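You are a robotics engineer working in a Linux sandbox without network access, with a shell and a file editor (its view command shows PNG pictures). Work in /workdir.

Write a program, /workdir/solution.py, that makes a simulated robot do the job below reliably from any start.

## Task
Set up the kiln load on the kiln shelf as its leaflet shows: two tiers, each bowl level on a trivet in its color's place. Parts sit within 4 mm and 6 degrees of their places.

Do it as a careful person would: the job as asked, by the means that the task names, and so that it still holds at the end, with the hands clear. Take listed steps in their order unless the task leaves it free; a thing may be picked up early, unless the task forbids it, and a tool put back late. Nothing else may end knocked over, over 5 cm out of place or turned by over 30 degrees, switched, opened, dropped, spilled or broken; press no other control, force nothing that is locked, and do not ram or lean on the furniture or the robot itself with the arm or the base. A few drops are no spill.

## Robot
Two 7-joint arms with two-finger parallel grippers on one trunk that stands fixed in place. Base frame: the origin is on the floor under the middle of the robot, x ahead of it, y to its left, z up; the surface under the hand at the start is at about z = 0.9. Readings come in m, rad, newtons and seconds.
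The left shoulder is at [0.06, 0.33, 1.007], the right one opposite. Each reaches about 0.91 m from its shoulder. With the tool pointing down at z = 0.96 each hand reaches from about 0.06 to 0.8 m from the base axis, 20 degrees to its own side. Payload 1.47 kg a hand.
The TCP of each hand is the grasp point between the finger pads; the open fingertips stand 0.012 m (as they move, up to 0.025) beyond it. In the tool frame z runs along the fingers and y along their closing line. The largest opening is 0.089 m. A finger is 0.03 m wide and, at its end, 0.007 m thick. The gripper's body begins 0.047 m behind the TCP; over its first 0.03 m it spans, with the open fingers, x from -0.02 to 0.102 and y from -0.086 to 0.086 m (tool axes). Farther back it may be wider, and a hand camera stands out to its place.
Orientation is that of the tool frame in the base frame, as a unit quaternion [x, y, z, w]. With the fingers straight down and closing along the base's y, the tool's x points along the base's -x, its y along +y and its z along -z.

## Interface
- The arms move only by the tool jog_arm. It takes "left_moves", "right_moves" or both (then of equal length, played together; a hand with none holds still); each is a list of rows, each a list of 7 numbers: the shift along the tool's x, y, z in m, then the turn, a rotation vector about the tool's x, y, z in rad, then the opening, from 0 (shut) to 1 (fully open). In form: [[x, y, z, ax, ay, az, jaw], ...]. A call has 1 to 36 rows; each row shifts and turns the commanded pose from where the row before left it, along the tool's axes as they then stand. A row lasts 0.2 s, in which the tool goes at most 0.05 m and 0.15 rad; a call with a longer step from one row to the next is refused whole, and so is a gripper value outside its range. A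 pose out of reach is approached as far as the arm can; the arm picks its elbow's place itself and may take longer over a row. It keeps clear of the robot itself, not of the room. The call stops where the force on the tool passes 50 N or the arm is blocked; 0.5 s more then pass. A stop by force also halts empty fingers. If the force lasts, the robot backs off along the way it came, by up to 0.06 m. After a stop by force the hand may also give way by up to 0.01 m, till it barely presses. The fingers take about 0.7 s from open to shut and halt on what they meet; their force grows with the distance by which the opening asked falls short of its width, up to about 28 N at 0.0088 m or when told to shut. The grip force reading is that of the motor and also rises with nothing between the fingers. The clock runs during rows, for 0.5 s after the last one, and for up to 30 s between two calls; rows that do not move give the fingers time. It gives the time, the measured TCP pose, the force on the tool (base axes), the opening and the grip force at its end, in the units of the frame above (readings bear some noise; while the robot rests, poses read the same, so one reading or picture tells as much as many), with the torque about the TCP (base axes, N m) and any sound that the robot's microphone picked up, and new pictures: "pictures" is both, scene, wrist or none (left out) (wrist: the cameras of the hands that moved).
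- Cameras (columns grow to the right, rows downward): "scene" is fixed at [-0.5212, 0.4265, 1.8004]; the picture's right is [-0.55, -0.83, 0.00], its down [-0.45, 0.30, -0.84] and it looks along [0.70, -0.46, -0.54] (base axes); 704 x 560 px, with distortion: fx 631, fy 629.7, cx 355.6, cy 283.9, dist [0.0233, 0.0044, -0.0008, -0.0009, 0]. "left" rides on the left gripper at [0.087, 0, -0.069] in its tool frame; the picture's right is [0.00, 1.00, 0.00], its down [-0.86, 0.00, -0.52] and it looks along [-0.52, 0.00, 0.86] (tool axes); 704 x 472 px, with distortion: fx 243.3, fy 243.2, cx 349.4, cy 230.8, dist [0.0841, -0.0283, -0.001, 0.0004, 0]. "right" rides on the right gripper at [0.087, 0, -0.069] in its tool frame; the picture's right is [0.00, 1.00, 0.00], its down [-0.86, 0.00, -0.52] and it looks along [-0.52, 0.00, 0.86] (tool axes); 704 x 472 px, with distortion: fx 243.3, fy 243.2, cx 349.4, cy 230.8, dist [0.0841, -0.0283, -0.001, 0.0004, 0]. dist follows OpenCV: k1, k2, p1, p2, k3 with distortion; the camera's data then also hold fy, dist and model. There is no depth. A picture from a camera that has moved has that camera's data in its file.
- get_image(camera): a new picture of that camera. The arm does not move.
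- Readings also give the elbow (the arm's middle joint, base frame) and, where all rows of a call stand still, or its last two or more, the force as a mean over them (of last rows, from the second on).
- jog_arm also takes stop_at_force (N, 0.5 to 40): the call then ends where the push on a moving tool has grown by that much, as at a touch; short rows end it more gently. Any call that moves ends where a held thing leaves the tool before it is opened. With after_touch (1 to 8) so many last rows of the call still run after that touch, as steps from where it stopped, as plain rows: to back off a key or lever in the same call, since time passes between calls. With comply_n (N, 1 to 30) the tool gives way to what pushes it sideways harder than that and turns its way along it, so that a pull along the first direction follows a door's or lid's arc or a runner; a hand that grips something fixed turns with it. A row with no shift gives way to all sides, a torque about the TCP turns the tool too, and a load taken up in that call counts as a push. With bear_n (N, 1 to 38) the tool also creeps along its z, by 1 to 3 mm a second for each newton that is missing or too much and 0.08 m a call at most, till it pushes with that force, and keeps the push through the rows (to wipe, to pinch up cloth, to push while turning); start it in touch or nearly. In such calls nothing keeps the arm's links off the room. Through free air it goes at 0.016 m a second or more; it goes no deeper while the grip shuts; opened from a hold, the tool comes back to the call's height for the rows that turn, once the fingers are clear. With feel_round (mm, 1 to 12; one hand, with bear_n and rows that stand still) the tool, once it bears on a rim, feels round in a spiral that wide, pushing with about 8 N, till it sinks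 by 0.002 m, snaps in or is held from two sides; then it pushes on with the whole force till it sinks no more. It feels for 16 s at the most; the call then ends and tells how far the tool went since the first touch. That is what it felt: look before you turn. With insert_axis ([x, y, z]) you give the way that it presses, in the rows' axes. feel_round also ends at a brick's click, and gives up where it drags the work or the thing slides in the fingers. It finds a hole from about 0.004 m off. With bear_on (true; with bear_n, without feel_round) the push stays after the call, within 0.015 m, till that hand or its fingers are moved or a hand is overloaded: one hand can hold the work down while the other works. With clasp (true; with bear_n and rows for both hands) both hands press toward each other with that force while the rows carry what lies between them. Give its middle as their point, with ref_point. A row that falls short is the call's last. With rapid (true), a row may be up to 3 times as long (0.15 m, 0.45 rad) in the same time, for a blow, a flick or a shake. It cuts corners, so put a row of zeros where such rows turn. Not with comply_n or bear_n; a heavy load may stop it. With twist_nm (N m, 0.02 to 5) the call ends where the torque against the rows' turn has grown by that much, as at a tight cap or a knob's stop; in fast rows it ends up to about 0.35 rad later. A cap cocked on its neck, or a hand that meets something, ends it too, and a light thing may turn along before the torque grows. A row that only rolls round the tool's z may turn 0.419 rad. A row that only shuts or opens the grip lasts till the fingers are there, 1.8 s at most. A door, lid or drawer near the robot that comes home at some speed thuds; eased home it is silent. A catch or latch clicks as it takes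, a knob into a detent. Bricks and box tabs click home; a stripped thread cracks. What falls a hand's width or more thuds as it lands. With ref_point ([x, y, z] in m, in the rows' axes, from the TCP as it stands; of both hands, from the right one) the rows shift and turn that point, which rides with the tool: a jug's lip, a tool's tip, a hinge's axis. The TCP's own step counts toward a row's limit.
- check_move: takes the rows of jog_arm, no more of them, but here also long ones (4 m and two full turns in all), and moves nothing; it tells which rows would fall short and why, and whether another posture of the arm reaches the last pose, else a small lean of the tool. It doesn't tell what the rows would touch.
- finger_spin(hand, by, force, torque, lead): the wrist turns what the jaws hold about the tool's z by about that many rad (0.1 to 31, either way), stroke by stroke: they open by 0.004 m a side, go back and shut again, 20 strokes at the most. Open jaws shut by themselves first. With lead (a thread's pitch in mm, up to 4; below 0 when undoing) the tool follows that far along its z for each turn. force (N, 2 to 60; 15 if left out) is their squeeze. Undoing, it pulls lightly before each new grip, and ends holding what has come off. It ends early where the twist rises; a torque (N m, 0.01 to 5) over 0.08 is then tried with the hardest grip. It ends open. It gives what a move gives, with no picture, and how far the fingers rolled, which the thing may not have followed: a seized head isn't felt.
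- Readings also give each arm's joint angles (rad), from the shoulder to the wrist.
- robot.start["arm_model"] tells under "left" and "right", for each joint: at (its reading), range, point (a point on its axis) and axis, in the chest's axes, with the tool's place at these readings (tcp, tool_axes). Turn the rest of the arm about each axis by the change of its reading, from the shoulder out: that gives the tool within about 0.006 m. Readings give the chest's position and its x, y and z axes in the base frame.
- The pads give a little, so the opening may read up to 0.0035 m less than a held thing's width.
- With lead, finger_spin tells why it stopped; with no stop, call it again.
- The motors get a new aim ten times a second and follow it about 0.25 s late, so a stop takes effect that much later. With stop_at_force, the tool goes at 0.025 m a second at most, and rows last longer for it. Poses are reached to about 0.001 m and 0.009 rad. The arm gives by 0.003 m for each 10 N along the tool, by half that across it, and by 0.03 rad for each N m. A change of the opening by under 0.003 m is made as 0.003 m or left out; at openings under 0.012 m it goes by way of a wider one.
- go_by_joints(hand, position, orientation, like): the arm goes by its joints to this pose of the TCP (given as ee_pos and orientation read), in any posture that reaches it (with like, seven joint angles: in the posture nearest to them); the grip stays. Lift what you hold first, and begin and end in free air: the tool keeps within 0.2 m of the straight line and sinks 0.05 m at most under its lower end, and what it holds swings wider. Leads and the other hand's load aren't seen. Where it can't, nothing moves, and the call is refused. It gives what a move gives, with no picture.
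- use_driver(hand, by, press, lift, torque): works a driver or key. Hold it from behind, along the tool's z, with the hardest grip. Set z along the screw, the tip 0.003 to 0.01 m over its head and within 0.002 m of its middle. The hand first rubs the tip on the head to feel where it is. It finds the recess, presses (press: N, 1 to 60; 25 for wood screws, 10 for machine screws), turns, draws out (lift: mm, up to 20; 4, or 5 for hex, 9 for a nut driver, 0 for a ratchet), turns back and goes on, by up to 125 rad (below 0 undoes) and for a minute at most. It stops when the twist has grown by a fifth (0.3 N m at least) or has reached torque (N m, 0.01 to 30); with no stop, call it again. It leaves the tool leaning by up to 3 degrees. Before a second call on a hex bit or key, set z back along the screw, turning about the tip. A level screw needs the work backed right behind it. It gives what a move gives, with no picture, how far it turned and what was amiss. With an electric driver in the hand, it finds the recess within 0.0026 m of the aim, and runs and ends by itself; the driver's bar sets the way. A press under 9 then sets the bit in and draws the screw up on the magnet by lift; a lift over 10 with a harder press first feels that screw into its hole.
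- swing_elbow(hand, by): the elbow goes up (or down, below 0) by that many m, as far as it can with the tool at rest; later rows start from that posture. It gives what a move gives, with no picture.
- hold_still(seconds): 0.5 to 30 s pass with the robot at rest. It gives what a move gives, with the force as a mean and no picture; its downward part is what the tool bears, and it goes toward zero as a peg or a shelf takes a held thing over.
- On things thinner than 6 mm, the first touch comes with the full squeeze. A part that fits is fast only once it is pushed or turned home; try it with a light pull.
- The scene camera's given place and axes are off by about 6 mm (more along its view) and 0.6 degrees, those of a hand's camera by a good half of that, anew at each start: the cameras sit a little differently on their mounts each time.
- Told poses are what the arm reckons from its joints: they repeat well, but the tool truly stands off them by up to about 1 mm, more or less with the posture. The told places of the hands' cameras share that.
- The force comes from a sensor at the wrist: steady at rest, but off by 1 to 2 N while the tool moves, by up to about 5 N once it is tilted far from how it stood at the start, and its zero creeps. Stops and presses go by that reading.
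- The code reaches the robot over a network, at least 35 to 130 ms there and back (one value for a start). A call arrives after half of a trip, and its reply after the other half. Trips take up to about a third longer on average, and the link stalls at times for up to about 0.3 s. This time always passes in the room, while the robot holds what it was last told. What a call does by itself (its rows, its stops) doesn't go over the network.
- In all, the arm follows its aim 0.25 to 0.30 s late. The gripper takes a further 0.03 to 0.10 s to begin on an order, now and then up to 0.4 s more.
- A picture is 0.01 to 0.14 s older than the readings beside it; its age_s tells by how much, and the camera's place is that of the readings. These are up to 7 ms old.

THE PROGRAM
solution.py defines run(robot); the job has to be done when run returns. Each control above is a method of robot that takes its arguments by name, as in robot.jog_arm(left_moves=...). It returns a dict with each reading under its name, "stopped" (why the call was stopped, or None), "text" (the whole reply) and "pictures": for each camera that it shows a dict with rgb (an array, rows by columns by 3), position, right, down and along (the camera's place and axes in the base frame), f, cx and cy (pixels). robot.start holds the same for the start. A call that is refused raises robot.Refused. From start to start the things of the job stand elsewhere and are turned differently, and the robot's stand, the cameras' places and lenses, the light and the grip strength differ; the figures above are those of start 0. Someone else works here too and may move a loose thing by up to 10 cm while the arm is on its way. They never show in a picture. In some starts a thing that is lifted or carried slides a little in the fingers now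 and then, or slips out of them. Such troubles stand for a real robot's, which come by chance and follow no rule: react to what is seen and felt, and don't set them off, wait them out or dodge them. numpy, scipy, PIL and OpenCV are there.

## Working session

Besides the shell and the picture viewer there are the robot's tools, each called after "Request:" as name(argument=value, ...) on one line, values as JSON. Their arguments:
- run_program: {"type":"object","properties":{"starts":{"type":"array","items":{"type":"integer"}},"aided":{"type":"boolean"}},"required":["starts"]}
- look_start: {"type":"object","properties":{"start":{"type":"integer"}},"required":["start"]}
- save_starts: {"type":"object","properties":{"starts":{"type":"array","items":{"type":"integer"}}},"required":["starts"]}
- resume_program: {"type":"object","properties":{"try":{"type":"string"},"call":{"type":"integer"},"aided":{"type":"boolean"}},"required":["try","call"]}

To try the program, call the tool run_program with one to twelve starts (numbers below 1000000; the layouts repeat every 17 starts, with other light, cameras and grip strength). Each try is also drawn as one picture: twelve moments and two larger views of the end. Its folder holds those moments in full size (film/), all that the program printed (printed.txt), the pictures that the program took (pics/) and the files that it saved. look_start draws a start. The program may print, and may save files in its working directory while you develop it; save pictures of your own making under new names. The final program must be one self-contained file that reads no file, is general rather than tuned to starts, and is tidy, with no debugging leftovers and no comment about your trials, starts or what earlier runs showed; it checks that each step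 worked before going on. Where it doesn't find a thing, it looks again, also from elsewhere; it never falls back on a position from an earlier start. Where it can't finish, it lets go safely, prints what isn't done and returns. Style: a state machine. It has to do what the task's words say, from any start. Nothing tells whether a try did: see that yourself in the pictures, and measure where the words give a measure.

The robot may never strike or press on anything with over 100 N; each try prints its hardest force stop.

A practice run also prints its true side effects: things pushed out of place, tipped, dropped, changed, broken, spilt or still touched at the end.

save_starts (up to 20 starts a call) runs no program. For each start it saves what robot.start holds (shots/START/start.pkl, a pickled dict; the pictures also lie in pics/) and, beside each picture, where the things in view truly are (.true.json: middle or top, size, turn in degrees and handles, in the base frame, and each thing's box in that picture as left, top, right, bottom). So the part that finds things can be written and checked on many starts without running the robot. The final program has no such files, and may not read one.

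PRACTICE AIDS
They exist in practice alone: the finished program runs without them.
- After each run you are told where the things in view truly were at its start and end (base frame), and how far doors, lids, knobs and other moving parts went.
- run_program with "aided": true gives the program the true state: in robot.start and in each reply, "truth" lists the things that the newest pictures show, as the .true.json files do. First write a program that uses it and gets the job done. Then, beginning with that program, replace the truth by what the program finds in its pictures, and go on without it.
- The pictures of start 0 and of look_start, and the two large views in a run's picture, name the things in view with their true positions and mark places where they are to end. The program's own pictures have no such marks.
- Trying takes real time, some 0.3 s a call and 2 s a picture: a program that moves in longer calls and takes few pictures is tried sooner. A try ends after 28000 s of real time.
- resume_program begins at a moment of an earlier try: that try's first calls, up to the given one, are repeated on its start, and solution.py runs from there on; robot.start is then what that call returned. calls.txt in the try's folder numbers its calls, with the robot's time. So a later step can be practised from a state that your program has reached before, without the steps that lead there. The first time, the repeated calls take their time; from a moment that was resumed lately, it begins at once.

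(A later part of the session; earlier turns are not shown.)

```bash
cd /workdir && cat src/d_world.py src/e_arm.py
```

```text
# ------------------------------------------------------------------------------------------------
# The leaflet's plan and the things on the counter
# ------------------------------------------------------------------------------------------------

@dataclass(frozen=True, eq=False)
class Place:
    """Where a part belongs, in the frame of the shelf or the deck: x to the back, y to the left."""
    name: str
    kind: str
    base: str
    pose: np.ndarray
    colour: str = None


def leaflet_plan():
    def tier(base, spots, floor):
        trivets = [Place(f"trivet for the {colour} bowl", "trivet", base, level(*spot, floor))
                   for colour, spot in spots.items()]
        bowls = [Place(f"{colour} bowl", "bowl", base, level(*spot, floor + TRIVET_SEAT), colour)
                 for colour, spot in spots.items()]
        return trivets + bowls

    corners = {"back left": (1, 1), "back right": (1, -1), "front left": (-1, 1), "front right": (-1, -1)}
    pockets = {colour: 33 * MM * np.array(corner)
               for colour, corner in zip(("red", "yellow", "green", "blue"), corners.values())}
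    socket = SHELF_HEIGHT - SOCKET_DEPTH
    return (tier("shelf", pockets, SHELF_HEIGHT - POCKET_DEPTH)
            + [Place(f"{name} post", "post", "shelf", level(*72 * MM * np.array(corner), socket))
               for name, corner in corners.items()]
            + [Place("deck", "deck", "shelf", level(z=socket + POST_HEIGHT - PIN_LENGTH))]
            + tier("deck", dict(zip(("orange", "purple", "white"), DECK_RINGS)), DECK_PLATE))


PLAN = leaflet_plan()
COUNTS = {kind: sum(place.kind == kind for place in PLAN) for kind in ("deck", "post", "trivet", "bowl")}
PERIODS = {"trivet": THIRD, "deck": TURN}


def prism(height, length=0.0, width=0.0, radius=0.0, middle=0.0, yaw=0.0, rise=0.0):
    """An upright rounded box: half length and width, and how steeply its top rises along its length."""
    return level(yaw=yaw) @ level(x=middle, z=height), length, width, radius, rise


LEAFLET_HALF_DEPTH = LEAFLET_LENGTH * np.cos(LEAFLET_SLOPE) / 2
SOLIDS = {
    "shelf": [prism(SHELF_HEIGHT, SHELF_HALF, SHELF_HALF)],
    "deck": [prism(DECK_PLATE + 2.5 * MM, DECK_HALF, DECK_HALF), prism(KNOB_TOP, radius=KNOB_RADIUS)],
    "trivet": [prism(TRIVET_HEIGHT, 12 * MM, radius=MM, middle=12 * MM, yaw=k * THIRD) for k in range(3)],
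    "bowl": [prism(BOWL_HEIGHT, radius=BOWL_RADIUS)],
    "post": [prism(POST_HEIGHT, radius=POST_RADIUS)],
    "jar": [prism(JAR_HEIGHT + MM, radius=JAR_RADIUS + MM)],
    "leaflet": [prism(LEAFLET_HALF_DEPTH * np.tan(LEAFLET_SLOPE) + 3 * MM, LEAFLET_HALF_DEPTH, LEAFLET_WIDTH / 2,
                      3 * MM, LEAFLET_HALF_DEPTH, rise=np.tan(LEAFLET_SLOPE))]}


@dataclass(eq=False)
class Thing:
    """A thing where it was last seen. misses holds the tool's poses at grasps of it that failed."""
    kind: str
    pose: np.ndarray
    colour: str = None
    place: Place = None
    lost: bool = False
    misses: list = field(default_factory=list)

    @property
    def middle(self):
        return middle(self.kind, self.pose)

    @property
    def upright(self):
        return tilt(self.pose) < LEANING

    @property
    def stray(self):
        """Whether it is neither in its place nor standing on the counter."""
        return self.place is None and not (self.upright and self.pose[2, 3] < TABLE + 4 * MM)

    def prisms(self):
        if self.upright:
            return [(self.pose @ top, *sizes) for top, *sizes in SOLIDS[self.kind]]
        points = apply(self.pose, body(self.kind))
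        centre, (length, width), angle = cv2.minAreaRect(np.float32(points[:, :2] / MM))
        top = points[:, 2].max() + (KNOB_TOP - DECK_PLATE) * (self.kind == "deck")
        return [(level(*np.multiply(centre, MM), top, np.radians(angle)), length * MM / 2, width * MM / 2, 0, 0)]


class Obstacles:
    """Things as prisms that reach down to the counter: what is clear stays clear on the way up."""

    def __init__(self, things, above=0.0):
        self.rows = np.reshape([(*top[:3, 3], heading(top), *sizes) for thing in things
                                for top, *sizes in thing.prisms() if top[2, 3] > above], (-1, 8))

    def gaps(self, points):
        """How far points lie beside and above each prism near them, and the prisms' steepness."""
        middle = points[:, :2].mean(0)
        radius = np.linalg.norm(points[:, :2] - middle, axis=1).max() + 0.03
        sizes = np.hypot(self.rows[:, 4], self.rows[:, 5]) + self.rows[:, 6]
        near = np.linalg.norm(self.rows[:, :2] - middle, axis=1) < radius + sizes
        x, y, top, yaw, length, width, rounding, rise = self.rows[near].T
        dx, dy = points[:, :1] - x, points[:, 1:2] - y
        ahead, aside = dx * np.cos(yaw) + dy * np.sin(yaw), dy * np.cos(yaw) - dx * np.sin(yaw)
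        beside = np.hypot(np.maximum(np.abs(ahead) - length, 0), np.maximum(np.abs(aside) - width, 0)) - rounding
        return beside, points[:, 2:] - top - rise * np.clip(ahead, -length, length), np.hypot(1, rise)

    def clearance(self, points):
        beside, above, steep = self.gaps(points)
        return np.hypot(np.maximum(beside, 0), np.maximum(above / steep, 0)).min(initial=0.03)

    def lift(self, points, margin):
        """How far points have to rise to be clear by a margin."""
        beside, above, steep = self.gaps(points)
        return (margin * steep - above)[beside < margin].max(initial=0.0)


# ------------------------------------------------------------------------------------------------
# The arms
# ------------------------------------------------------------------------------------------------

class Stopped(Exception):
    """A move did not come to its end."""


def pointing(yaw=0.0, pitch=0.0):
    """The tool's axes, fingers down: the camera looks toward yaw, and pitch leans the tips that way."""
    return Rotation.from_euler("ZY", [yaw, -pitch]).as_matrix() @ np.diag([-1.0, 1.0, -1.0])


def tool_yaw(pose):
    return np.arctan2(-pose[0, 1], pose[1, 1])


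def row_between(first, second):
    step = inverse(first) @ second
    return np.r_[step[:3, 3], Rotation.from_matrix(step[:3, :3]).as_rotvec()]


def blend(first, second, share):
    step = share * row_between(first, second)
    return first @ frame(step[:3], spin(step[3:]))


class Arm:
    WRIST_REACH, WRIST_BEHIND, WRIST_ASIDE = 0.643, 0.247, 0.076

    def __init__(self, robot, side):
        self.robot, self.side = robot, side
        self.sign = 1 if side == "left" else -1
        self.shoulder = np.array([0.06, 0.33 * self.sign, 1.007])
        self.camera = Camera()
        self.read(robot.start)
        self.aim, self.asked, self.parked = self.pose, FULL_OPENING, False

    def read(self, reply):
        rotation = Rotation.from_quat(reply[f"{self.side}_orientation"]).as_matrix()
        self.pose = frame(reply[f"{self.side}_ee_pos"], rotation)
        self.opening = reply[f"{self.side}_opening"]
        self.joints = np.array(reply[f"{self.side}_joint angles"])
        self.reply = reply  # DEV

    def azimuth(self, pose):
        return np.arctan2(pose[1, 3] - self.shoulder[1], pose[0, 3] - self.shoulder[0])

    def twist(self, pose):
        """The last joint's turn from the middle of its range; it cannot pass half a turn."""
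        return wrap(tool_yaw(pose) - self.azimuth(pose) - np.pi)

    def slack(self, pose):
        """How much farther the arm could stretch."""
        along = pose[:3, 2]
        out = pose[:3, 3] - self.WRIST_BEHIND * along - self.shoulder
        wrist = out - self.WRIST_ASIDE * unit(out - (out @ along) * along)
        return self.WRIST_REACH - np.linalg.norm(wrist)

    def sweep(self, start, end):
        """Closely spaced poses from start to end, turning the way round that the last joint allows."""
        turn = self.twist(end) - self.twist(start) + wrap(self.azimuth(end) - self.azimuth(start))
        leans = [frame(rotation=level(yaw=-tool_yaw(pose))[:3, :3] @ pose[:3, :3]) for pose in (start, end)]
        shift = end[:3, 3] - start[:3, 3]
        count = 1 + int(max(np.linalg.norm(shift) / 0.03, np.hypot(turn, np.linalg.norm(row_between(*leans))) / 0.135))
        return [level(*(start[:3, 3] + share * shift), tool_yaw(start) + share * turn) @ blend(*leans, share)
                for share in np.arange(1, count + 1) / count]

    def row(self, step):
        return [*map(float, step), float(self.asked / FULL_OPENING)]

    def rows_to(self, poses, pace):
        """Rows that lead through the poses, with a pause where the way bends sharply."""
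        rows, last, way = [], self.aim, np.zeros(3)
        for pose in poses:
            step, shift = row_between(last, pose), pose[:3, 3] - last[:3, 3]
            if min(np.linalg.norm(way), np.linalg.norm(shift)) > 2 * MM and unit(way) @ unit(shift) < 0.6:
                rows += [self.row(np.zeros(6))] * 2
            count = 1 + int(max(np.linalg.norm(step[:3]) / pace, np.linalg.norm(step[3:]) / 0.14))
            between = [blend(last, pose, index / count) for index in range(count + 1)]
            rows += [self.row(row_between(*pair)) for pair in zip(between, between[1:])]
            last, way = pose, shift
        return rows

    def can_follow(self, poses):
        """Ask the robot whether it reaches all the poses from its present posture."""
        picked = [self.aim] + [poses[int(index)] for index in np.linspace(0, len(poses) - 1, min(36, len(poses)))]
        try:
            reply = self.robot.check_move(**{f"{self.side}_moves": [self.row(row_between(*pair))
                                                                    for pair in zip(picked, picked[1:])]})
        except self.robot.Refused as refusal:
            print("   refused", refusal, file=LOG)  # DEV
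            return False
        if "fall short" in reply["text"]: print("   check:", reply["text"][:250].replace("\n", " "), file=LOG)  # DEV
        return "fall short" not in reply["text"]

    def jog(self, rows, aim, **options):
        """Play rows; tells why they were stopped, if they were."""
        self.parked = False
        for first in range(0, len(rows), 36):
            reply = self.robot.jog_arm(**{f"{self.side}_moves": rows[first:first + 36]}, pictures="none", **options)
            self.read(reply)
            if reply["stopped"] or "out of reach" in reply["text"]:
                self.aim = self.pose
                return reply["stopped"] or "out of reach"
        self.aim = aim
        return None

    def move(self, poses, opening=None, pace=0.045):
        self.asked = self.asked if opening is None else opening
        why = self.jog(self.rows_to(poses, pace) + [self.row(np.zeros(6))], poses[-1])
        if why:
            raise Stopped(why)

    def feel(self, pose, force, pace):
        """Go toward a pose; tells whether a touch ended the move."""
        return self.jog(self.rows_to([pose], pace), pose, stop_at_force=force) is not None

    def true_to(self, pose):
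        """The aim that makes up for the arm's present lag behind its aim."""
        return frame(pose[:3, 3] + self.aim[:3, 3] - self.pose[:3, 3],
                     self.aim[:3, :3] @ self.pose[:3, :3].T @ pose[:3, :3])

    def grip(self, opening):
        self.asked = opening
        self.jog([self.row(np.zeros(6))] * 2, self.aim)

    def look(self):
        reply = self.robot.get_image(camera=self.side)
        if f"{self.side}_ee_pos" in reply:
            self.read(reply)
        self.reply = {**self.reply, 'truth': reply.get('truth')}  # DEV
        return View(reply["pictures"][self.side], self.camera, self.pose, self.opening)

    def unwind(self, pose):
        """Go by the joints to a pose in free air, with the elbow straight up."""
        like = [-self.sign * self.azimuth(pose), -0.5, 0, 1.8, 0, 1.3, self.sign * self.twist(pose)]
        self.read(self.robot.go_by_joints(hand=self.side, position=pose[:3, 3].tolist(), like=list(map(float, like)),
                                          orientation=Rotation.from_matrix(pose[:3, :3]).as_quat().tolist()))
        self.aim = self.pose
```

```bash
cd /workdir && cat src/f_plan.py && sed -n 1,300p src/g_job.py
```

```text
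# ------------------------------------------------------------------------------------------------
# Grasps and routes
# ------------------------------------------------------------------------------------------------

HOVER = 0.035
LOW_CLUTTER = 0.03
NEARLY_UPRIGHT = 0.35
APPROACH = {"trivet": 0.018, "bowl": 0.058, "post": 0.040, "deck": 0.034}
RELEASE = {"trivet": 0.014, "bowl": 0.054, "post": 0.034, "deck": 0.028}
WIDTHS = {"trivet": (0.0006, 0.004), "bowl": (0.039, 0.046), "post": (0.018, 0.024), "deck": (0.0105, 0.016)}


# The leans at which a fallen part may be set down, the best first. A bowl on its rim rolls upright.
RIGHTING = {"trivet": (0, -np.pi / 2, np.pi), "bowl": (0, 1.66, np.pi), "post": (0, np.pi / 2), "deck": (0,)}


def hold(on_part, on_tool, yaw, pitch):
    """The tool's pose in a part's frame that brings two points together, given in millimetres."""
    return frame(MM * np.array(on_part), pointing(yaw, pitch)) @ frame(-MM * np.array(on_tool))


def upright_grips(kind):
    """The ways to hold a part that stands and stays upright, each with a cost."""
    for pitch in (0, -0.15, 0.15, -0.3, 0.3, -0.45, 0.45):
        dip = 15.5 * abs(np.sin(pitch))
        if kind == "trivet":
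            if pitch > -0.4:
                yield 0, hold((20, 0, 4 + dip), (0, 0, 24.5), 0, pitch)
            yield 4, hold((20, 0, 4 + dip), (0, 0, 24.5), np.pi, pitch)
        elif kind == "bowl":
            yield 0, hold((0, 0, 20), (np.interp(pitch, (-0.3, 0), (0, 5.5)), 0, 15), 0, pitch)
        elif kind == "post":
            yield 0, hold((0, 0, 45), (0, 0, 14.5), 0, pitch)
        elif abs(pitch) < 0.4:
            for yaw in ALL_ROUND:
                yield 0, hold((0, 0, 30 + dip / 2), (0, 0, 13), yaw, pitch)


def turning_grips(kind):
    """Ways to hold a part from any side, down to the corner of the fingertips, each with a cost."""
    pinch, tip = {"trivet": ((19.5, 0, 10), 24.5), "bowl": ((0, 0, 17), 24), "post": ((0, 0, 42), 25.5)}[kind]
    pads = [(0, 0, 10), (0.3, 0, 6), (1, 0, 2)] + [(cost, side * aside, inset) for side in (1, -1) for cost, aside, inset
                                                   in ((0.5, 9, 6), (1, 9, 3), (1.5, 14, 1))]
    other_wings = body("trivet")[len(body("trivet")) // 3:]
    for (cost, aside, inset), yaw, pitch in product(pads, (0, np.pi), np.arange(36) * TURN / 36):
        grip = hold(pinch, (aside, 0, tip - inset), yaw, pitch)
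        x, y, z = apply(inverse(grip), other_wings).T / MM
        if kind != "trivet" or not np.any((np.abs(x) < 16.5) & (np.abs(y) < 22) & (z < tip + 1)):
            yield 1 + cost, grip


def like_poses(kind, pose, seat=None):
    """The poses that are as good as this one. On a trivet, its seat, a bowl is held between the wings."""
    if kind == "bowl" and seat is not None:
        return [pose @ level(yaw=heading(inverse(pose) @ seat) + yaw) for yaw in THREE_WAYS]
    poses = [pose]
    if kind in ("bowl", "post") and np.sin(tilt(pose)) > LEANING:
        poses = [frame(pose[:3, 3], attitude(np.arctan2(pose[1, 2], pose[0, 2]), tilt(pose)))]
    if kind == "post" and tilt(pose) > 1:
        poses.append(poses[0] @ frame(POST_HEIGHT * UP, attitude(0, np.pi)))
    yaws = {"deck": [0], "trivet": THREE_WAYS}.get(kind, ALL_ROUND)
    return [each @ level(yaw=yaw) for each in poses for yaw in yaws]


def shortfall(value, least, ample):
    """A cost that is nought from ample on, one at least, and endless under that."""
    return np.inf if value < least else max(0.0, (ample - value) / (ample - least)) ** 2


def pose_cost(arm, tool, points, obstacles, floor=TABLE):
    """How awkward a pose of the tool is: by its lean, the arm's reach and what is near the hand."""
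    lean, roll = np.pi - tilt(tool), abs(tool[2, 1])
    if lean > 1.1 or roll > 0.5 or (points @ tool[2, :3]).min() + tool[2, 3] < floor + 1.2 * MM:
        return np.inf
    cost = (5 * lean ** 2 + 20 * roll ** 2 + shortfall(np.pi - abs(arm.twist(tool)), 0.3, 0.8)
            + 2 * shortfall(min(arm.slack(tool), arm.slack(raised(tool, HOVER))), 0.006, 0.04))
    if cost == np.inf:
        return cost
    return cost + 5 * shortfall(obstacles.clearance(apply(tool, points)), 3 * MM, 11 * MM)


def upper_hull(heights):
    """The lowest profile over the heights that has no dip."""
    hull = []
    for index, height in enumerate(heights):
        while len(hull) > 1 and ((heights[hull[-1]] - heights[hull[-2]]) * (index - hull[-2])
                                 <= (height - heights[hull[-2]]) * (hull[-1] - hull[-2])):
            hull.pop()
        hull.append(index)
    return np.interp(np.arange(len(heights)), hull, heights[hull])


def route(arm, start, end, points, obstacles, least_height):
    """Poses from start to end, low but clear of everything, or None. points are in the tool frame."""
    def drawn_in(pose, distance):
        return frame(distance * unit(np.r_[arm.shoulder[:2] - pose[:2, 3], 0])) @ pose

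    def height(pose, margin, floor):
        placed = apply(pose, points)
        return pose[2, 3] + max(obstacles.lift(placed, margin), TABLE + floor + margin - placed[:, 2].min())

    for margin, floor in ((0.016, least_height), (0.016, LOW_CLUTTER), (0.008, LOW_CLUTTER)):
        options = []
        for first, second in ((0, 0), (0.08, 0), (0, 0.08), (0.08, 0.08), (0.16, 0), (0, 0.16), (0.16, 0.16)):
            corners = [start] + [drawn_in(start, first)] * (first > 0) + [drawn_in(end, second)] * (second > 0) + [end]
            poses = [start] + [pose for pair in zip(corners, corners[1:]) for pose in arm.sweep(*pair)]
            if min(pose[0, 3] for pose in poses) < min(0.24, start[0, 3], end[0, 3]) - MM:
                continue
            heights = upper_hull(np.array([height(pose, margin, floor) for pose in poses]))
            poses = [raised(pose, z - pose[2, 3]) for pose, z in zip(poses, heights)]
            if all(arm.slack(pose) > min(0.003, arm.slack(start) - MM) for pose in poses):
                options.append((heights.max() + (first + second) / 3, poses + [end]))
                if heights.max() < max(heights[0], heights[-1]) + 0.02:
                    break
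        if options:
            return min(options, key=lambda option: option[0])[1]
    return None


@dataclass(eq=False)
class Transfer:
    """A way to bring a part to a goal; place is None where the goal is a spot on the counter."""
    cost: float
    arm: Arm
    part: Thing
    grip: np.ndarray
    source: np.ndarray
    goal: np.ndarray
    place: Place
    setbacks: int = 0


def seat_of(things, kind, pose):
    """The pose of the trivet that a bowl sits on, else None."""
    return next((thing.pose for thing in things if kind == "bowl" and tilt(pose) < NEARLY_UPRIGHT
                 and thing.kind == "trivet" and np.linalg.norm(thing.middle - pose[:3, 3]) < 10 * MM), None)


def surroundings(things, part, pose):
    """What the hand has to keep clear of while it holds a part at a pose, and the floor there."""
    floor, seat = lowest(part.kind, pose), seat_of(things, part.kind, pose)
    others = [thing for thing in things if thing is not part and thing.pose is not seat]
    return Obstacles(others, above=floor + 6 * MM), floor


def transfers(arms, things, part, goals, place):
    """The ways to bring a part with one grasp to one of the goals, which are pairs of cost and poses."""
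    kind, seat = part.kind, seat_of(things, part.kind, part.pose)
    to_upright = all(tilt(poses[0]) < LEANING for _, poses in goals)
    grips = list(upright_grips(kind)) if to_upright and tilt(part.pose) < NEARLY_UPRIGHT else []
    if place is None and seat is None and kind in RESTS and not (part.upright and to_upright):
        grips += turning_grips(kind)
    points = np.vstack([hand_points(APPROACH[kind]), *finger_blocks(WIDTHS[kind][1])])
    starts = [(0, like_poses(kind, part.pose, seat), surroundings(things, part, part.pose))]
    ends = [(cost, poses, surroundings(things, part, poses[0])) for cost, poses in goals]

    def rated(arm, grip, choices):
        costs = [(extra + pose_cost(arm, pose @ grip, points, *near), pose)
                 for extra, poses, near in choices for pose in poses]
        return sorted((each for each in costs if each[0] < np.inf), key=lambda each: each[0])[:24]

    for arm, (cost, grip) in product(arms, grips):
        sources = rated(arm, grip, starts)
        targets = rated(arm, grip, ends) if sources else []
        for first, source in sources if targets else []:
            first += 6 * sum(np.linalg.norm(row_between(miss, source @ grip) * (20, 20, 20, 1, 1, 1)) < 0.4
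                             for miss in part.misses)
            twist = arm.twist(source @ grip)
            second, target = min(((each + 0.1 * abs(arm.twist(pose @ grip) - twist), pose) for each, pose in targets),
                                 key=lambda each: each[0])
            turning = 0.05 * abs(twist - arm.twist(arm.aim))
            yield Transfer(cost + first + second + turning + 0.3 * arm.parked, arm, part, grip, source, target, place)


# ------------------------------------------------------------------------------------------------
# What is known about the counter
# ------------------------------------------------------------------------------------------------

COUNTER = (0.2, 0.86, -0.82, 0.52)
SURE_RATING = 0.72
SHIFT_ALLOWED, TURN_ALLOWED = 3 * MM, 0.07


class World:
    """The things where they were last seen, and the spots of the counter that take a part."""

    def __init__(self):
        self.things, self.spots = [], []

    def all_of(self, kind):
        return [thing for thing in self.things if thing.kind == kind]

    def the(self, kind):
        return self.all_of(kind)[0]

    def parts(self):
        return [thing for thing in self.things if thing.kind in COUNTS]

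    def seen(self, but=None):
        return [thing for thing in self.things if thing is not but and not thing.lost]

    def open_places(self):
        filled = [thing.place for thing in self.things]
        return [place for place in PLAN if place not in filled]

    def goal_of(self, place):
        return self.the(place.base).pose @ place.pose

    def shift(self, base, pose):
        """Note a new pose of a thing; what is placed on it goes along."""
        change = pose @ inverse(base.pose)
        base.pose = pose
        for thing in self.things:
            if thing.place and thing.place.base == base.kind:
                self.shift(thing, change @ thing.pose)
        return change

    def fills(self, part, place, share=1.0):
        """Whether a part stands level in a place, within a share of the error that is allowed."""
        off = inverse(self.goal_of(place)) @ part.pose
        turned = abs(wrap(heading(off), PERIODS[part.kind])) if part.kind in PERIODS else 0
        return (part.upright and np.hypot(*off[:2, 3]) < share * SHIFT_ALLOWED and abs(off[2, 3]) < SHIFT_ALLOWED
                and turned < share * TURN_ALLOWED)

    def over(self, thing):
        """The decks and bowls that lie over a thing."""
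        reach = {"deck": 1.3 * DECK_HALF, "bowl": 12 * MM * (thing.kind == "trivet")}
        return [part for part in self.seen(but=thing) if part.kind in reach
                and part.middle[2] > thing.middle[2] + 4 * MM
                and np.linalg.norm((part.middle - thing.middle)[:2]) < reach[part.kind]]

    def vacate(self, part):
        """Note that a part has to move, and with it all that is placed on it or over it."""
        part.place = None
        for other in self.parts():
            if other.place and (other.place.base == part.kind or other in self.over(part)):
                self.vacate(other)

    def floor_at(self, point, but):
        flat = Obstacles(thing for thing in self.seen(but) if thing.kind not in RESTS)
        return TABLE + flat.lift(np.array([[*point[:2], TABLE]]), 0)

    def is_free(self, kind, pose):
        """Whether a thing could stand on the counter at a pose without being inside another."""
        return Obstacles(self.seen()).clearance(apply(pose, 0.4 * body(kind))) > 0

    def could_be(self, thing, pose, views):
        """Whether a pose that the pictures suggest for a lost thing is possible."""
        centre, points = middle(thing.kind, pose), apply(pose, body(thing.kind))
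        twins = [other for other in self.seen(but=thing) if other.kind == thing.kind]
        floor, low = self.floor_at(centre, but=thing), points[:, 2].min()
        at_rest = min(abs(tilt(pose) - abs(lean)) for lean in RESTS.get(thing.kind, [0])) < LEANING
        borne = (at_rest and low < floor + 3 * MM) or Obstacles(self.seen(but=thing)).clearance(points) < 3 * MM
        showing = views_of(thing.kind, pose, views)
        colour = "white" if thing.kind == "post" else thing.colour
        return (borne and centre[2] > floor + 3 * MM and low > TABLE - 3 * MM and len(showing) > 1
                and all(np.linalg.norm(twin.middle - centre) > 17 * MM for twin in twins)
                and (colour is None or colour_of(thing.kind, pose, showing) == colour))

    def hide_jar(self, views):
        for jar, view in product(self.all_of("jar"), views):
            view.hide(apply(jar.pose, body("jar")))

    def note_shelf(self, views, cameras):
        """Find the shelf, and learn from it how the cameras sit."""
        guesses = candidates(PATTERNS["shelf"], views, COUNTER, TABLE, 1)
        showing = views_of("shelf", guesses[0], views, most=len(views)) if guesses else []
        if not showing:
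            return False
        _, pose = refine("shelf", calibrate(guesses[0], showing, cameras), showing)
        pose = calibrate(pose, showing, cameras)
        if rate("shelf", [pose], showing)[0] < LEAST_RATING["shelf"]:
            return False
        counter = np.array(list(product(np.arange(0.36, 0.8, 0.02), np.arange(-0.7, 0.4, 0.02), [TABLE])))
        for camera in cameras:
            camera.grey = np.median(np.vstack([tints(view, counter[view.covers(counter)]) for view in views
                                               if view.camera is camera and view.covers(counter).any()]), 0)
        for view in views:
            view.update()
        self.things.append(Thing("shelf", pose))
        return True

    def note_loose(self, views):
        """Add the things on the counter that are not known yet, and the spots between them."""
        if not self.all_of("leaflet") and (pose := find_leaflet(views)) is not None:
            self.things.append(Thing("leaflet", pose))
        for kind, count in {"jar": 1, **COUNTS}.items():
            if len(self.all_of(kind)) == count:
                continue
            self.hide_jar(views)
            for rating, pose in find(kind, views, COUNTER, TABLE, 2 * count + 2):
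                colour = colour_of(kind, pose, views_of(kind, pose, views)) if kind == "bowl" else None
                if kind == "bowl" and colour in [thing.colour for thing in self.things]:
                    continue
                if len(self.all_of(kind)) < count and self.is_free(kind, pose):
                    self.things.append(Thing(kind, pose, colour))
                    self.spots += [pose[:3, 3]] * (kind in COUNTS)
        if self.spots:
            low, high = np.min(self.spots, 0) - 0.06, np.max(self.spots, 0) + 0.06
            self.spots += bare_spots(views, (low[0], high[0], low[1], high[1]))

    def review(self, views, spot):
        """Measure the things round a spot anew, and note those that are gone."""
        for thing in sorted(self.seen(), key=lambda thing: thing.pose[2, 3]):
            if thing.kind not in CLOSE_RATING or self.over(thing):
                continue
            showing = views_of(thing.kind, thing.pose, views)
            if len(showing) > 2 and np.linalg.norm((thing.middle - spot)[:2]) < 0.14:
                rating, pose = measure(thing.kind, thing.pose, showing)
                thing.lost = rating < CLOSE_RATING[thing.kind]
                print('   review', thing.kind, thing.colour or '', '%.2f' % rating, fmt(inverse(thing.pose) @ pose), 'off ' + fmt(inverse(self.goal_of(thing.place)) @ pose) if thing.place else '', 'LOST' * int(thing.lost), file=LOG)  # DEV
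                if not thing.lost:
                    self.shift(thing, pose)

    def sightings(self, thing, views, area):
        """Rounds of ratings and poses for a lost thing: first at rest on a floor, then leaning."""
        kind = thing.kind
        floors = [TABLE] + [base.pose[2, 3] + HEIGHTS[base.kind] for base in self.seen(but=thing)
                            if base.kind in ("shelf", "deck") and kind in RESTS]
        own = [self.goal_of(thing.place)[2, 3]] if thing.place else []
        found = [each for floor in floors + own for each in find(kind, views, area, floor, 8)]
        if kind not in RESTS:
            yield found
            return

        def hints(height, most):
            for floor in floors:
                guesses = [guess for guess in candidates(FALLEN_PATTERNS[kind], views, area, floor + height, 40)
                           if self.floor_at(guess[:3, 3], but=thing) < floor + 4 * MM + height
                           and (floor == TABLE or self.floor_at(guess[:3, 3], but=thing) > floor - 4 * MM)
                           and len(views_of(kind, guess, views)) > 1
                           and all(other.kind != kind or np.linalg.norm(other.middle - guess[:3, 3] - 0.01 * UP) > 0.015
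                                   for other in self.seen(but=thing))]
                yield from ((guess[:3, 3], views_of(kind, guess, views, most=4)) for guess in guesses[:most])

        yield found + [find_resting(kind, point, point[2], showing) for point, showing in hints(0, 6)]
        near = Obstacles(self.seen(but=thing))
        for height in (5 * MM, 18 * MM):
            yield [find_leaning(kind, point + 11 * MM * UP, showing) for point, showing in hints(height, 4)
                   if near.clearance(point[None]) < 0.028]

    def guesses(self, thing, views, area):
        """Ratings and possible poses for a lost thing, the best first."""
        possible, penalty = [], 0.0
        for found in self.sightings(thing, views, area):
            for rating, pose in found: print('     hyp', thing.kind, '%.2f' % rating, np.round(middle(thing.kind, pose), 3), 'tilt %.0f' % np.degrees(tilt(pose)), self.could_be(thing, pose, views), file=LOG) if rating > .5 else 0  # DEV
            possible += [(rating - penalty, pose) for rating, pose in found
                         if rating > 0.75 * CLOSE_RATING[thing.kind] and self.could_be(thing, pose, views)]
            if any(rating > SURE_RATING for rating, _ in possible):
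                break
            penalty = 0.04
        return sorted(possible, key=lambda each: -each[0])

    def relocate(self, thing, views, spot):
        """Seek a lost thing in pictures from close round a spot."""
        guesses = self.guesses(thing, views, (spot[0] - 0.2, spot[0] + 0.2, spot[1] - 0.2, spot[1] + 0.2))
        if guesses and guesses[0][0] > CLOSE_RATING[thing.kind]:
            _, pose = measure(thing.kind, guesses[0][1], views_of(thing.kind, guesses[0][1], views))
            if thing.kind == "post" and pose[2, 2] < 0:
                pose = pose @ frame(POST_HEIGHT * UP, attitude(0, np.pi))
            print('   found', thing.kind, thing.colour or '', '%.2f' % guesses[0][0], np.round(middle(thing.kind, pose), 3), 'tilt %.0f' % np.degrees(tilt(pose)), 'from', np.round(thing.middle, 3), file=LOG)  # DEV
            thing.lost = False
            self.shift(thing, pose)

    def free_spots(self, part):
        """The best spots to set a part down, as pairs of cost and point."""
        shape = body("deck") if part.kind == "deck" else np.vstack([circle(r, 0, 12, ANY)[:, :3] for r in (0.01, 0.03)])
        others, shelf = Obstacles(self.seen(but=part)), self.the("shelf").middle
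        costs = [(2 * shortfall(others.clearance(spot + shape), 8 * MM, 0.03) + 3 * np.linalg.norm(spot - part.middle)
                  + 4 * np.linalg.norm(spot - shelf), spot) for spot in self.spots]
        best = []
        for cost, spot in sorted(costs, key=lambda each: each[0]):
            if cost < np.inf and len(best) < 8 and all(np.linalg.norm(spot - other) > 0.05 for _, other in best):
                best.append((cost, spot))
        return best


# ------------------------------------------------------------------------------------------------
# The job
# ------------------------------------------------------------------------------------------------

SURVEY_HEIGHT = 1.12
LEFTWARD, RIGHTWARD = np.pi / 2, -np.pi / 2
# Stops of each hand: x, y, yaw and pitch.
SURVEY_STOPS = {
    "left": [(0.55, 0.30, LEFTWARD, 0), (0.40, 0.37, LEFTWARD, 0), (0.40, 0.17, LEFTWARD, 0),
             (0.40, -0.03, LEFTWARD, 0), (0.46, 0.05, 3.0, -0.35), (0.53, 0.0, RIGHTWARD, 0),
             (0.55, 0.18, RIGHTWARD, 0), (0.55, 0.37, RIGHTWARD, 0), (0.31, 0.13, RIGHTWARD, 0),
             (0.30, 0.33, RIGHTWARD, 0)],
    "right": [(0.48, -0.72, LEFTWARD, 0), (0.54, -0.62, LEFTWARD, 0), (0.58, -0.47, LEFTWARD, 0),
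              (0.59, -0.32, LEFTWARD, 0), (0.57, -0.17, LEFTWARD, 0), (0.43, -0.08, 3.3, -0.3),
              (0.46, -0.05, 0, 0.3), (0.38, -0.03, RIGHTWARD, 0), (0.46, -0.20, RIGHTWARD, 0),
              (0.52, -0.37, RIGHTWARD, 0), (0.52, -0.54, RIGHTWARD, 0)]}
SURVEY_OFFSETS = ((0, 0, 0), (-0.06, 0.06, 0), (-0.03, -0.04, -0.03))
# Where to feel for a hole that a part has missed, along and across the fingers' pads.
PROBES = MM * np.array([(0, 0), (1.4, 0), (-1.4, 0), (0.7, 1.2), (-0.7, -1.2), (0.7, -1.2), (-0.7, 1.2), (3, 0), (-3, 0)])
SEATED = 2 * MM
MOST_TRIES = 16


class State(Enum):
    SURVEY = auto()      # find every thing
    CHOOSE = auto()      # plan the next transfer
    APPROACH = auto()    # stop over the part and look
    GRASP = auto()
    CARRY = auto()       # stop over the goal and look
    SET_DOWN = auto()
    CHECK = auto()       # look at the part from above
    INSPECT = auto()     # look at a spot from all sides
    SEARCH = auto()      # look all over the counter for what is lost
    RECOVER = auto()     # get the hand clear after a move that was stopped
    FINISH = auto()
    END = auto()


class Job:
    def __init__(self, robot):
        self.robot = robot
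        self.arms = [Arm(robot, "left"), Arm(robot, "right")]
        self.world = World()
        self.tries = dict.fromkeys(PLAN, 0)
        self.task = None        # the transfer under way
        self.held = None        # the part's pose in the tool frame, while it is held
        self.spot = None        # where to inspect
        self.inspected = False  # whether the load was inspected since a part was last set down
        self.leads = []         # the spots still to inspect for a lost thing
        self.ruled_out = []     # the spots that were inspected for it in vain
        self.troubles = self.searches = 0

    def run(self):
        state = State.SURVEY
        while state is not State.END:
            try:
                state = getattr(self, state.name.lower())()
            except (Stopped, self.robot.Refused) as trouble:
                print(f"Trouble in {state.name}: {str(trouble).splitlines()[0][:80]}")
                self.note(f"STOP {state.name.lower()}: {str(trouble)[:150]}")  # DEV
                self.troubles += 1
                given_up = State.END if state is State.FINISH else State.FINISH
                state = given_up if state is State.FINISH or self.troubles > 3 * MOST_TRIES else State.RECOVER

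    def note(self, *what):  # DEV
        print('%5.0f' % max(arm.reply['t'] for arm in self.arms), *what, file=LOG)  # DEV

    def true(self, arm, kind, pose):  # DEV
        ts = [t for t in arm.reply.get('truth') or [] if t['name'].split()[-1] == kind]  # DEV
        if not ts: return ''  # DEV
        t = min(ts, key=lambda t: np.linalg.norm(np.array(t['centre']) - middle(kind, pose)))  # DEV
        y = np.radians(t['yaw'] + 90); p = np.array(t['centre'])  # DEV
        if np.linalg.norm(p - middle(kind, pose)) > .03 or tilt(pose) > .3: return 'T' + str([t['centre'], t['tilt']])  # DEV
        if kind == 'trivet': p[:2] -= .0063 * np.array([np.cos(y), np.sin(y)])  # DEV
        p[2] = t['foot_top_z'][0]; return 'T<%.1f %.1f %.1f|%.1f t%d>' % (*(MM ** -1 * pose[:3, :3].T @ (p - pose[:3, 3])), np.degrees(wrap(y - heading(pose), PERIODS.get(kind, TURN))), t['tilt'])  # DEV

    # -- moving and looking ----------------------------------------------------------------------

    def way(self, arm, start, end, opening, part=None, held=None):
        """A route for the hand, and for the part that it holds. An empty hand stays above all parts."""
        points = hand_points(opening)
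        if part is None:
            return route(arm, start, end, points, Obstacles(self.world.things), POST_HEIGHT)
        points = np.vstack([points, apply(held, body(part.kind))])
        return route(arm, start, end, points, Obstacles(self.world.seen(but=part)), LOW_CLUTTER)

    def go(self, arm, end, opening=None):
        carrying = self.held is not None and self.task.arm is arm
        width = round(max(arm.opening, opening or 0), 3)
        poses = self.way(arm, arm.aim, end, width, *((self.task.part, self.held) if carrying else ()))
        if poses is None:
            raise Stopped("there is no clear way")
        if carrying and self.task.place and self.tries[self.task.place] == 1 and RNG.random() < DROP * (self.task.part.kind != 'deck'):  # DEV
            rows = arm.rows_to(poses, .03); k = RNG.integers(4, max(5, len(rows) - 1)); rows = rows[:k + 2]  # DEV
            for r in rows[k:]: r[6] = min(1, APPROACH[self.task.part.kind] / FULL_OPENING + .2)  # DEV
```

```bash
cd /workdir && sed -n 300,660p src/g_job.py; cat build.sh ed.py
```

```text
            for r in rows[k:]: r[6] = min(1, APPROACH[self.task.part.kind] / FULL_OPENING + .2)  # DEV
            arm.jog(rows, arm.aim); arm.aim = arm.pose; raise Stopped('forced drop')  # DEV
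        arm.move(poses, opening, pace=0.03 if carrying else 0.045)

    def parking(self, arm, twist):
        spot = level(0.3, 0.52 * arm.sign, 1.14)
        return frame(spot[:3, 3], pointing(arm.azimuth(spot) + np.pi + twist))

    def park(self, arm):
        pose = self.parking(arm, np.clip(arm.twist(arm.aim), -1.5, 1.5))
        self.go(arm, pose)
        if np.abs(arm.joints[[2, 4]]).max() > 0.25:
            arm.unwind(pose)
        arm.parked = True

    def make_room(self, arm):
        for other in self.arms:
            if other is not arm and not other.parked:
                self.park(other)

    def travel(self, arm, end, opening=None):
        """Go clear of everything to a pose; the other arm makes room first."""
        self.make_room(arm)
        self.go(arm, end, opening)

    def pictures_from(self, arm, poses):
        """Pictures from those of the poses that the hand can get to."""
        views = []
        for pose in poses:
            self.make_room(arm)
            way = self.way(arm, arm.aim, pose, FULL_OPENING)
            if way and arm.can_follow(way):
                arm.move(way, FULL_OPENING)
                views.append(arm.look())
        self.world.hide_jar(views)
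        return views

    def tour(self, offset):
        """Pictures of the whole counter from both hands."""
        return [view for arm in self.arms for view in self.pictures_from(
            arm, [frame(np.add((x, y, SURVEY_HEIGHT), offset), pointing(yaw, pitch))
                  for x, y, yaw, pitch in SURVEY_STOPS[arm.side]])]

    def circuit(self, arm, spot):
        """Poses from which the hand's camera sees a spot from four sides, and what they cost."""
        obstacles, poses, total = Obstacles(self.world.things), [], 0.5 * arm.parked
        inward = unit(np.r_[arm.shoulder[:2] - spot[:2], 0])
        for twist in np.array([2.35, 0.8, -0.8, -2.35]) * np.copysign(1, arm.twist(arm.aim)):
            rotation = pointing(arm.azimuth(frame(spot)) + np.pi + twist)
            position = np.r_[spot[:2], max(1.05, spot[2] + 0.12)] + 0.025 * rotation[:, 0]
            options = [(step / 0.04 + pose_cost(arm, pose, hand_points(FULL_OPENING), obstacles), pose)
                       for step in np.arange(7) * 0.04 for pose in [frame(position + step * inward, rotation)]]
            cost, pose = min(options, key=lambda option: option[0])
            poses += [pose] * int(cost < np.inf)
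            total += min(cost, 10)
        return total, poses

    def follow_base(self, place, view):
        """Measure the shelf or deck anew; gives how that moves it, or None where it is not there."""
        base = self.world.the(place.base)
        pose = fit(base.kind, base.pose, [view], (MM, MM, 1e-6, 1e-6, 1e-6, 0.005), reaches=(4, 3, 2, 1.5))
        rating = rate(base.kind, [pose], [view])[0]
        self.note('  base', base.kind, '%.2f' % rating, fmt(inverse(base.pose) @ pose), self.true(self.task.arm, base.kind, pose))  # DEV
        return self.world.shift(base, pose) if rating > 0.6 * LEAST_RATING[base.kind] else None

    # -- planning --------------------------------------------------------------------------------

    def first_workable(self, options):
        """The cheapest of the transfers that has clear routes and that the robot can reach."""
        for task in sorted(options, key=lambda option: option.cost)[:60]:
            arm, opening = task.arm, APPROACH[task.part.kind]
            pick, put = task.source @ task.grip, task.goal @ task.grip
            there = self.way(arm, arm.aim, raised(pick, HOVER), opening)
            back = there and self.way(arm, pick, raised(put, HOVER), opening, task.part, inverse(task.grip))
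            if not back:
                continue
            self.make_room(arm)
            if arm.can_follow(there + [pick] + back + [put]):
                return task
            if not arm.parked:
                self.park(arm)
                return self.first_workable(options)
        return None

    def to_place(self, parts, place):
        goal = self.world.goal_of(place)
        goals = [(0, like_poses(place.kind, goal, seat=goal))]
        return self.first_workable([task for part in parts
                                    for task in transfers(self.arms, self.world.things, part, goals, place)])

    def to_counter(self, part):
        """A transfer to a free spot that leaves a part as nearly upright as one grasp can."""
        yaws = [heading(part.pose)] if part.kind == "deck" else ALL_ROUND
        spots = self.world.free_spots(part)
        for lean in RIGHTING[part.kind]:
            goals = [(cost, [resting(part.kind, attitude(yaw, lean), *spot[:2], TABLE) for yaw in yaws])
                     for cost, spot in spots]
            if task := self.first_workable(list(transfers(self.arms, self.world.things, part, goals, None))):
                return task
        return None

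    def plans(self, place, fitting):
        """Transfers that lead to filling a place, the most direct first; None for one that is not possible."""
        strays = [part for part in self.world.parts() if part.stray]
        wanted = [max(strays, key=lambda part: part.middle[2])] if strays else fitting
        if len(strays) < 2:
            yield self.to_place([part for part in wanted if part in fitting], place)
        yield from map(self.to_counter, wanted)
        gaps = {part: Obstacles([part]).clearance(apply(wanted[0].pose, body(wanted[0].kind)))
                for part in self.world.parts() if part is not wanted[0] and not self.world.over(part)}
        yield from (self.to_counter(part) for part in sorted(gaps, key=gaps.get)
                    if gaps[part] < 0.03 and part.kind != "deck")

    # -- states ----------------------------------------------------------------------------------

    def survey(self):
        world, views = self.world, []
        for arm in reversed(self.arms):
            arm.unwind(self.parking(arm, arm.sign * -1.5))
            arm.parked = True
        for offset in SURVEY_OFFSETS:
            views += self.tour(offset)
            if world.things or world.note_shelf(views, [arm.camera for arm in self.arms]):
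                world.note_loose(views)
            self.note(len(views), 'views', len(world.spots), 'spots', len(world.things), 'things', [np.round(arm.camera.mount * 1000, 1).tolist() for arm in self.arms])  # DEV
            if len(world.things) == len(PLAN) + 3:
                break
        return State.CHOOSE if world.things else State.FINISH

    def choose(self):
        world, self.task = self.world, None
        place = next(iter(world.open_places()), None)
        if (place is None or place.kind == "deck") and not self.inspected:
            self.spot, self.inspected = world.the("shelf" if place else "deck").middle, True
            return State.INSPECT
        if place is None or self.tries[place] == MOST_TRIES:
            return State.FINISH
        self.tries[place] += 1
        fitting = [part for part in world.all_of(place.kind) if part.place is None and part.colour == place.colour]
        if not fitting:
            return State.SEARCH
        self.task = next(filter(None, self.plans(place, fitting)), None)
        if self.task is None:
            print(f"There is no way to bring the {place.name} to its place.")
            return State.FINISH
        t = self.task; pitch = lambda T: np.arcsin((T[:3, 2] @ [np.cos(tool_yaw(T)), np.sin(tool_yaw(T)), 0]))  # DEV
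        self.note(place.name if t.place else 'ASIDE %s %s tilt %.0f>%.0f' % (t.part.kind, np.round(t.goal[:2, 3], 2), np.degrees(tilt(t.source)), np.degrees(tilt(t.goal))), t.arm.side, 'cost %.1f' % t.cost, np.round(t.source[:2, 3], 3), 'pitch %.2f %.2f' % (pitch(t.source @ t.grip), pitch(t.goal @ t.grip)))  # DEV
        return State.APPROACH

    def doubt(self, thing):
        """A thing is not where it should be: look round there."""
        thing.lost, self.spot = True, thing.middle
        return State.INSPECT

    def approach(self):
        task, part = self.task, self.task.part
        self.travel(task.arm, raised(task.source @ task.grip, HOVER), APPROACH[part.kind])
        view = task.arm.look()
        rating, pose = sight(part.kind, task.source, [view])
        self.note('  hover %.2f' % rating, fmt(inverse(task.source) @ pose), self.true(task.arm, part.kind, pose))  # DEV
        if (rating < 0.8 * LEAST_RATING[part.kind] or apart(pose, task.source) > 5 * MM
                or (part.colour and colour_of(part.kind, pose, [view]) not in (part.colour, None))):
            part.misses.append(task.source @ task.grip)
            return self.doubt(part)
        part.pose = task.source = pose
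        return State.GRASP

    def grasp(self):
        """Go down by feel, shut the fingers and note how the part lies between them."""
        task, arm, kind = self.task, self.task.arm, self.task.part.kind
        tool = task.source @ task.grip
        self.world.vacate(task.part)
        task.part.misses.append(tool)
        arm.move([arm.true_to(raised(tool, HOVER - 8 * MM))])
        if arm.feel(arm.true_to(tool), force=6, pace=5 * MM) and arm.pose[2, 3] > tool[2, 3] + 2 * MM:
            raise Stopped("the fingers met something")
        arm.grip(0.0)
        if not band(arm.opening, *WIDTHS[kind]):
            raise Stopped(f"the fingers shut to {arm.opening / MM:.1f} mm")
        task.part.misses.clear()
        if kind == "bowl":
            # The fingers hide its sides, but they have also centred it.
            self.held = inverse(arm.pose) @ task.source
            self.held[1, 3] = inverse(task.grip)[1, 3]
            view = arm.look()  # DEV
        else:
            view = arm.look()
            self.held = inverse(arm.pose) @ fit(kind, task.source, [view], ON_SUPPORT, reaches=(5, 3, 2, 1))
        self.note('  shut %.1f' % (arm.opening / MM), '%.2f' % rate(kind, [arm.pose @ self.held], [view])[0], fmt(task.grip @ self.held), self.true(arm, kind, arm.pose @ self.held))  # DEV
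        return State.CARRY

    def note_slide(self, view):
        """Make sure that the part is still in the hand, and note where."""
        kind = self.task.part.kind
        if not self.holding():
            raise Stopped(f"the {kind} has slipped out")
        before = view.tool @ self.held  # DEV
        self.held = inverse(view.tool) @ sight_held(kind, view.tool @ self.held, view)
        self.note('  held %.1f' % (self.task.arm.opening / MM), '%.2f' % rate(kind, [view.tool @ self.held], [view])[0], fmt(inverse(before) @ view.tool @ self.held), self.true(self.task.arm, kind, view.tool @ self.held))  # DEV

    def holding(self):
        return self.held is not None and band(self.task.arm.opening, *WIDTHS[self.task.part.kind])

    def carry(self):
        """Bring the part over its goal, then measure both the goal and the part in the hand."""
        task, arm, kind = self.task, self.task.arm, self.task.part.kind
        self.travel(arm, raised(task.goal @ inverse(self.held), 0.025))
        view = arm.look()
        self.note_slide(view)
        if task.place and kind != "deck":
            change = self.follow_base(task.place, view)
            if change is None:
                self.world.the(task.place.base).lost = True
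                raise Stopped(f"the {task.place.base} is not where it was")
            task.goal = change @ task.goal
        return State.SET_DOWN

    def lower(self, probe):
        """Lower the part, a little beside its goal, till it touches; tells how high over the goal it is then."""
        task, arm = self.task, self.task.arm
        tool = task.goal @ inverse(self.held)
        tool[:2, 3] += level(yaw=tool_yaw(tool))[:2, :2] @ probe
        if probe.any():
            arm.move([raised(arm.aim, 4 * MM)])
        for height in (0.012, 0.012) if probe.any() else (0.02, 0.013, 0.012):
            arm.move([arm.true_to(raised(tool, height))], pace=0.01)
        touched = arm.feel(arm.true_to(raised(tool, -10 * MM)), force=3, pace=0.8 * MM)
        self.note('  touch', touched, fmt(inverse(task.goal) @ arm.pose @ self.held), arm.reply[arm.side + '_wrist_force'], self.true(arm, task.part.kind, task.goal))  # DEV
        if arm.pose[2, 3] > tool[2, 3] + SEATED or not self.holding():
            self.note_slide(arm.look())
        return (arm.pose @ self.held)[2, 3] - task.goal[2, 3]

    def set_down(self):
        """Lower the part by touch and let go. A post or the deck first has to sink home."""
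        task, kind = self.task, self.task.part.kind
        if task.place and kind in ("post", "deck"):
            if not any(abs(self.lower(probe)) < SEATED for probe in PROBES):
                raise Stopped(f"the {kind} does not sink home")
            as_planned = True
        else:
            as_planned = -SEATED < self.lower(PROBES[0]) < 3 * SEATED
        self.let_go()
        if task.place and as_planned:
            return State.CHECK
        task.part.place, self.spot = task.place, task.part.middle
        return State.INSPECT

    def let_go(self):
        task, arm = self.task, self.task.arm
        task.part.pose, self.held, self.inspected = task.goal, None, False
        arm.grip(RELEASE[task.part.kind])
        arm.move([raised(arm.aim, HOVER)], pace=0.015)

    def check(self):
        task, part = self.task, self.task.part
        view = task.arm.look()
        if part.kind != "deck" and (change := self.follow_base(task.place, view)) is not None:
            task.goal = change @ task.goal
        rating, part.pose = sight(part.kind, task.goal, [view])
        self.note('  check %.2f' % rating, fmt(inverse(task.goal) @ part.pose), self.true(task.arm, part.kind, part.pose))  # DEV
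        part.place, self.spot = task.place, part.middle
        good = rating > 0.9 * LEAST_RATING[part.kind] and self.world.fills(part, task.place, share=0.8)
        return State.CHOOSE if good else State.INSPECT

    def inspect(self):
        world, spot, self.task = self.world, self.spot, None
        (_, poses), arm = min(((self.circuit(arm, spot), arm) for arm in self.arms), key=lambda each: each[0][0])
        views = self.pictures_from(arm, poses)
        self.note('INSPECT', np.round(spot, 3), arm.side, len(views))  # DEV
        for t in world.things:  # DEV
            if t.lost: self.note('  truth', [(x['name'].split()[-1], x['centre'], x['tilt']) for x in arm.reply.get('truth') or [] if x['name'].split()[-1] == t.kind and np.linalg.norm(np.array(x['centre']) - t.middle) < .16])  # DEV
        import pickle; pickle.dump((world.things, spot, [a.camera.__dict__ for a in self.arms], [(v.told, v.tool, v.opening, v.focal, v.centre, v.dist, np.uint8(v.rgb)) for v in views], arm.side), open('insp%03d.pkl' % arm.reply['t'], 'wb')) if any(t.lost for t in world.things) and 0 else 0  # DEV
        world.review(views, spot)
        for thing in world.things:
            if thing.lost:
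                world.relocate(thing, views, spot)
        if any(thing.lost for thing in world.things):
            self.ruled_out.append(spot)
            return State.SEARCH
        self.searches, self.leads, self.ruled_out = 0, [], []
        for part in world.parts():
            if part.place and not world.fills(part, part.place):
                self.note('  VACATE', part.place.name)  # DEV
                world.vacate(part)
        return State.CHOOSE

    def search(self):
        world = self.world
        if self.leads:
            self.spot = self.leads.pop(0)
            return State.INSPECT
        if self.searches == len(SURVEY_OFFSETS):
            print("A thing that the job needs is not to be found.")
            return State.FINISH
        views = self.tour(SURVEY_OFFSETS[self.searches])
        self.searches += 1
        self.note('SEARCH')  # DEV
        lost = next((thing for thing in world.things if thing.lost), None)
        if lost is None:
            world.note_loose(views)
            return State.CHOOSE
        for _, pose in world.guesses(lost, views, COUNTER):
            spot = middle(lost.kind, pose)
            if len(self.leads) < 2 and all(np.linalg.norm(spot - other) > 0.04 for other in self.ruled_out + self.leads):
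                self.leads.append(spot)
        return State.SEARCH

    def recover(self):
        """Take a part that is still held back to where it was; else get the hand clear and look round."""
        task = self.task
        if task is None:
            for arm in self.arms:
                if not arm.parked:
                    arm.move([raised(arm.aim, 0.02)])
                    self.park(arm)
            return State.CHOOSE if self.world.things else State.SURVEY
        arm, part = task.arm, task.part
        self.note('  recover', np.round(arm.pose[:3, 3], 3), arm.opening)  # DEV
        if self.holding():
            task.setbacks += 1
            task.goal, task.place = task.source, None
            return State.CARRY if task.setbacks < 5 else State.FINISH
        if self.held is not None:
            x, y, _ = middle(part.kind, arm.pose @ self.held)
            part.pose = resting(part.kind, level(yaw=heading(part.pose))[:3, :3], x, y, self.world.floor_at((x, y), part))
        self.task = self.held = None
        part.lost, self.spot = True, part.middle
        arm.grip(APPROACH[part.kind])
        arm.move([raised(arm.aim, HOVER)], pace=0.015)
        return State.INSPECT

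    def finish(self):
        """Set down what is held, get the hands clear and tell what is left."""
        left = [place.name for place in self.world.open_places()]
        print("Not done: " + ", ".join(left) if left else "The kiln load is set up.")
        if self.holding():
            arm = self.task.arm
            drop = lowest(self.task.part.kind, arm.pose @ self.held) - TABLE + 5 * MM
            arm.feel(raised(arm.aim, -drop), force=3, pace=2 * MM)
            self.let_go()
        for arm in self.arms:
            if not arm.parked:
                self.park(arm)
        return State.END


def fmt(T):  # DEV
    return '[%.1f %.1f %.1f|%.1f %.1f %.1f]' % (*(T[:3, 3] / MM), *np.degrees(Rotation.from_matrix(T[:3, :3]).as_rotvec()))  # DEV


def run(robot):
    global RNG; RNG = np.random.default_rng(int(np.sum(robot.start['pictures']['left']['rgb'][::7, ::7], dtype=int)) + int(DROP * 1000))  # DEV
    Job(robot).run()
#!/bin/bash
cd /workdir; cat src/[a-z]_*.py > lib.py
if [ "$1" = final ]; then grep -v '# DEV$' lib.py > /tmp/s.py; python tidy.py /tmp/s.py solution.py; elif [ "$1" = dev ]; then sed "s/DROP = 0.0 /DROP = ${2:-0.0} /" lib.py > solution.py; fi
def sub(f,*pairs):
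    s=open('src/'+f).read()
    for a,b in zip(pairs[::2],pairs[1::2]):
        assert s.count(a)==1,(f,s.count(a),a)
        s=s.replace(a,b)
    open('src/'+f,'w').write(s)
def between(f,a,b,new):
    s=open('src/'+f).read();assert s.count(a)==1,(f,a,s.count(a));i=s.index(a);j=s.index(b,i+1)
    open('src/'+f,'w').write(s[:i]+new+s[j:])
```

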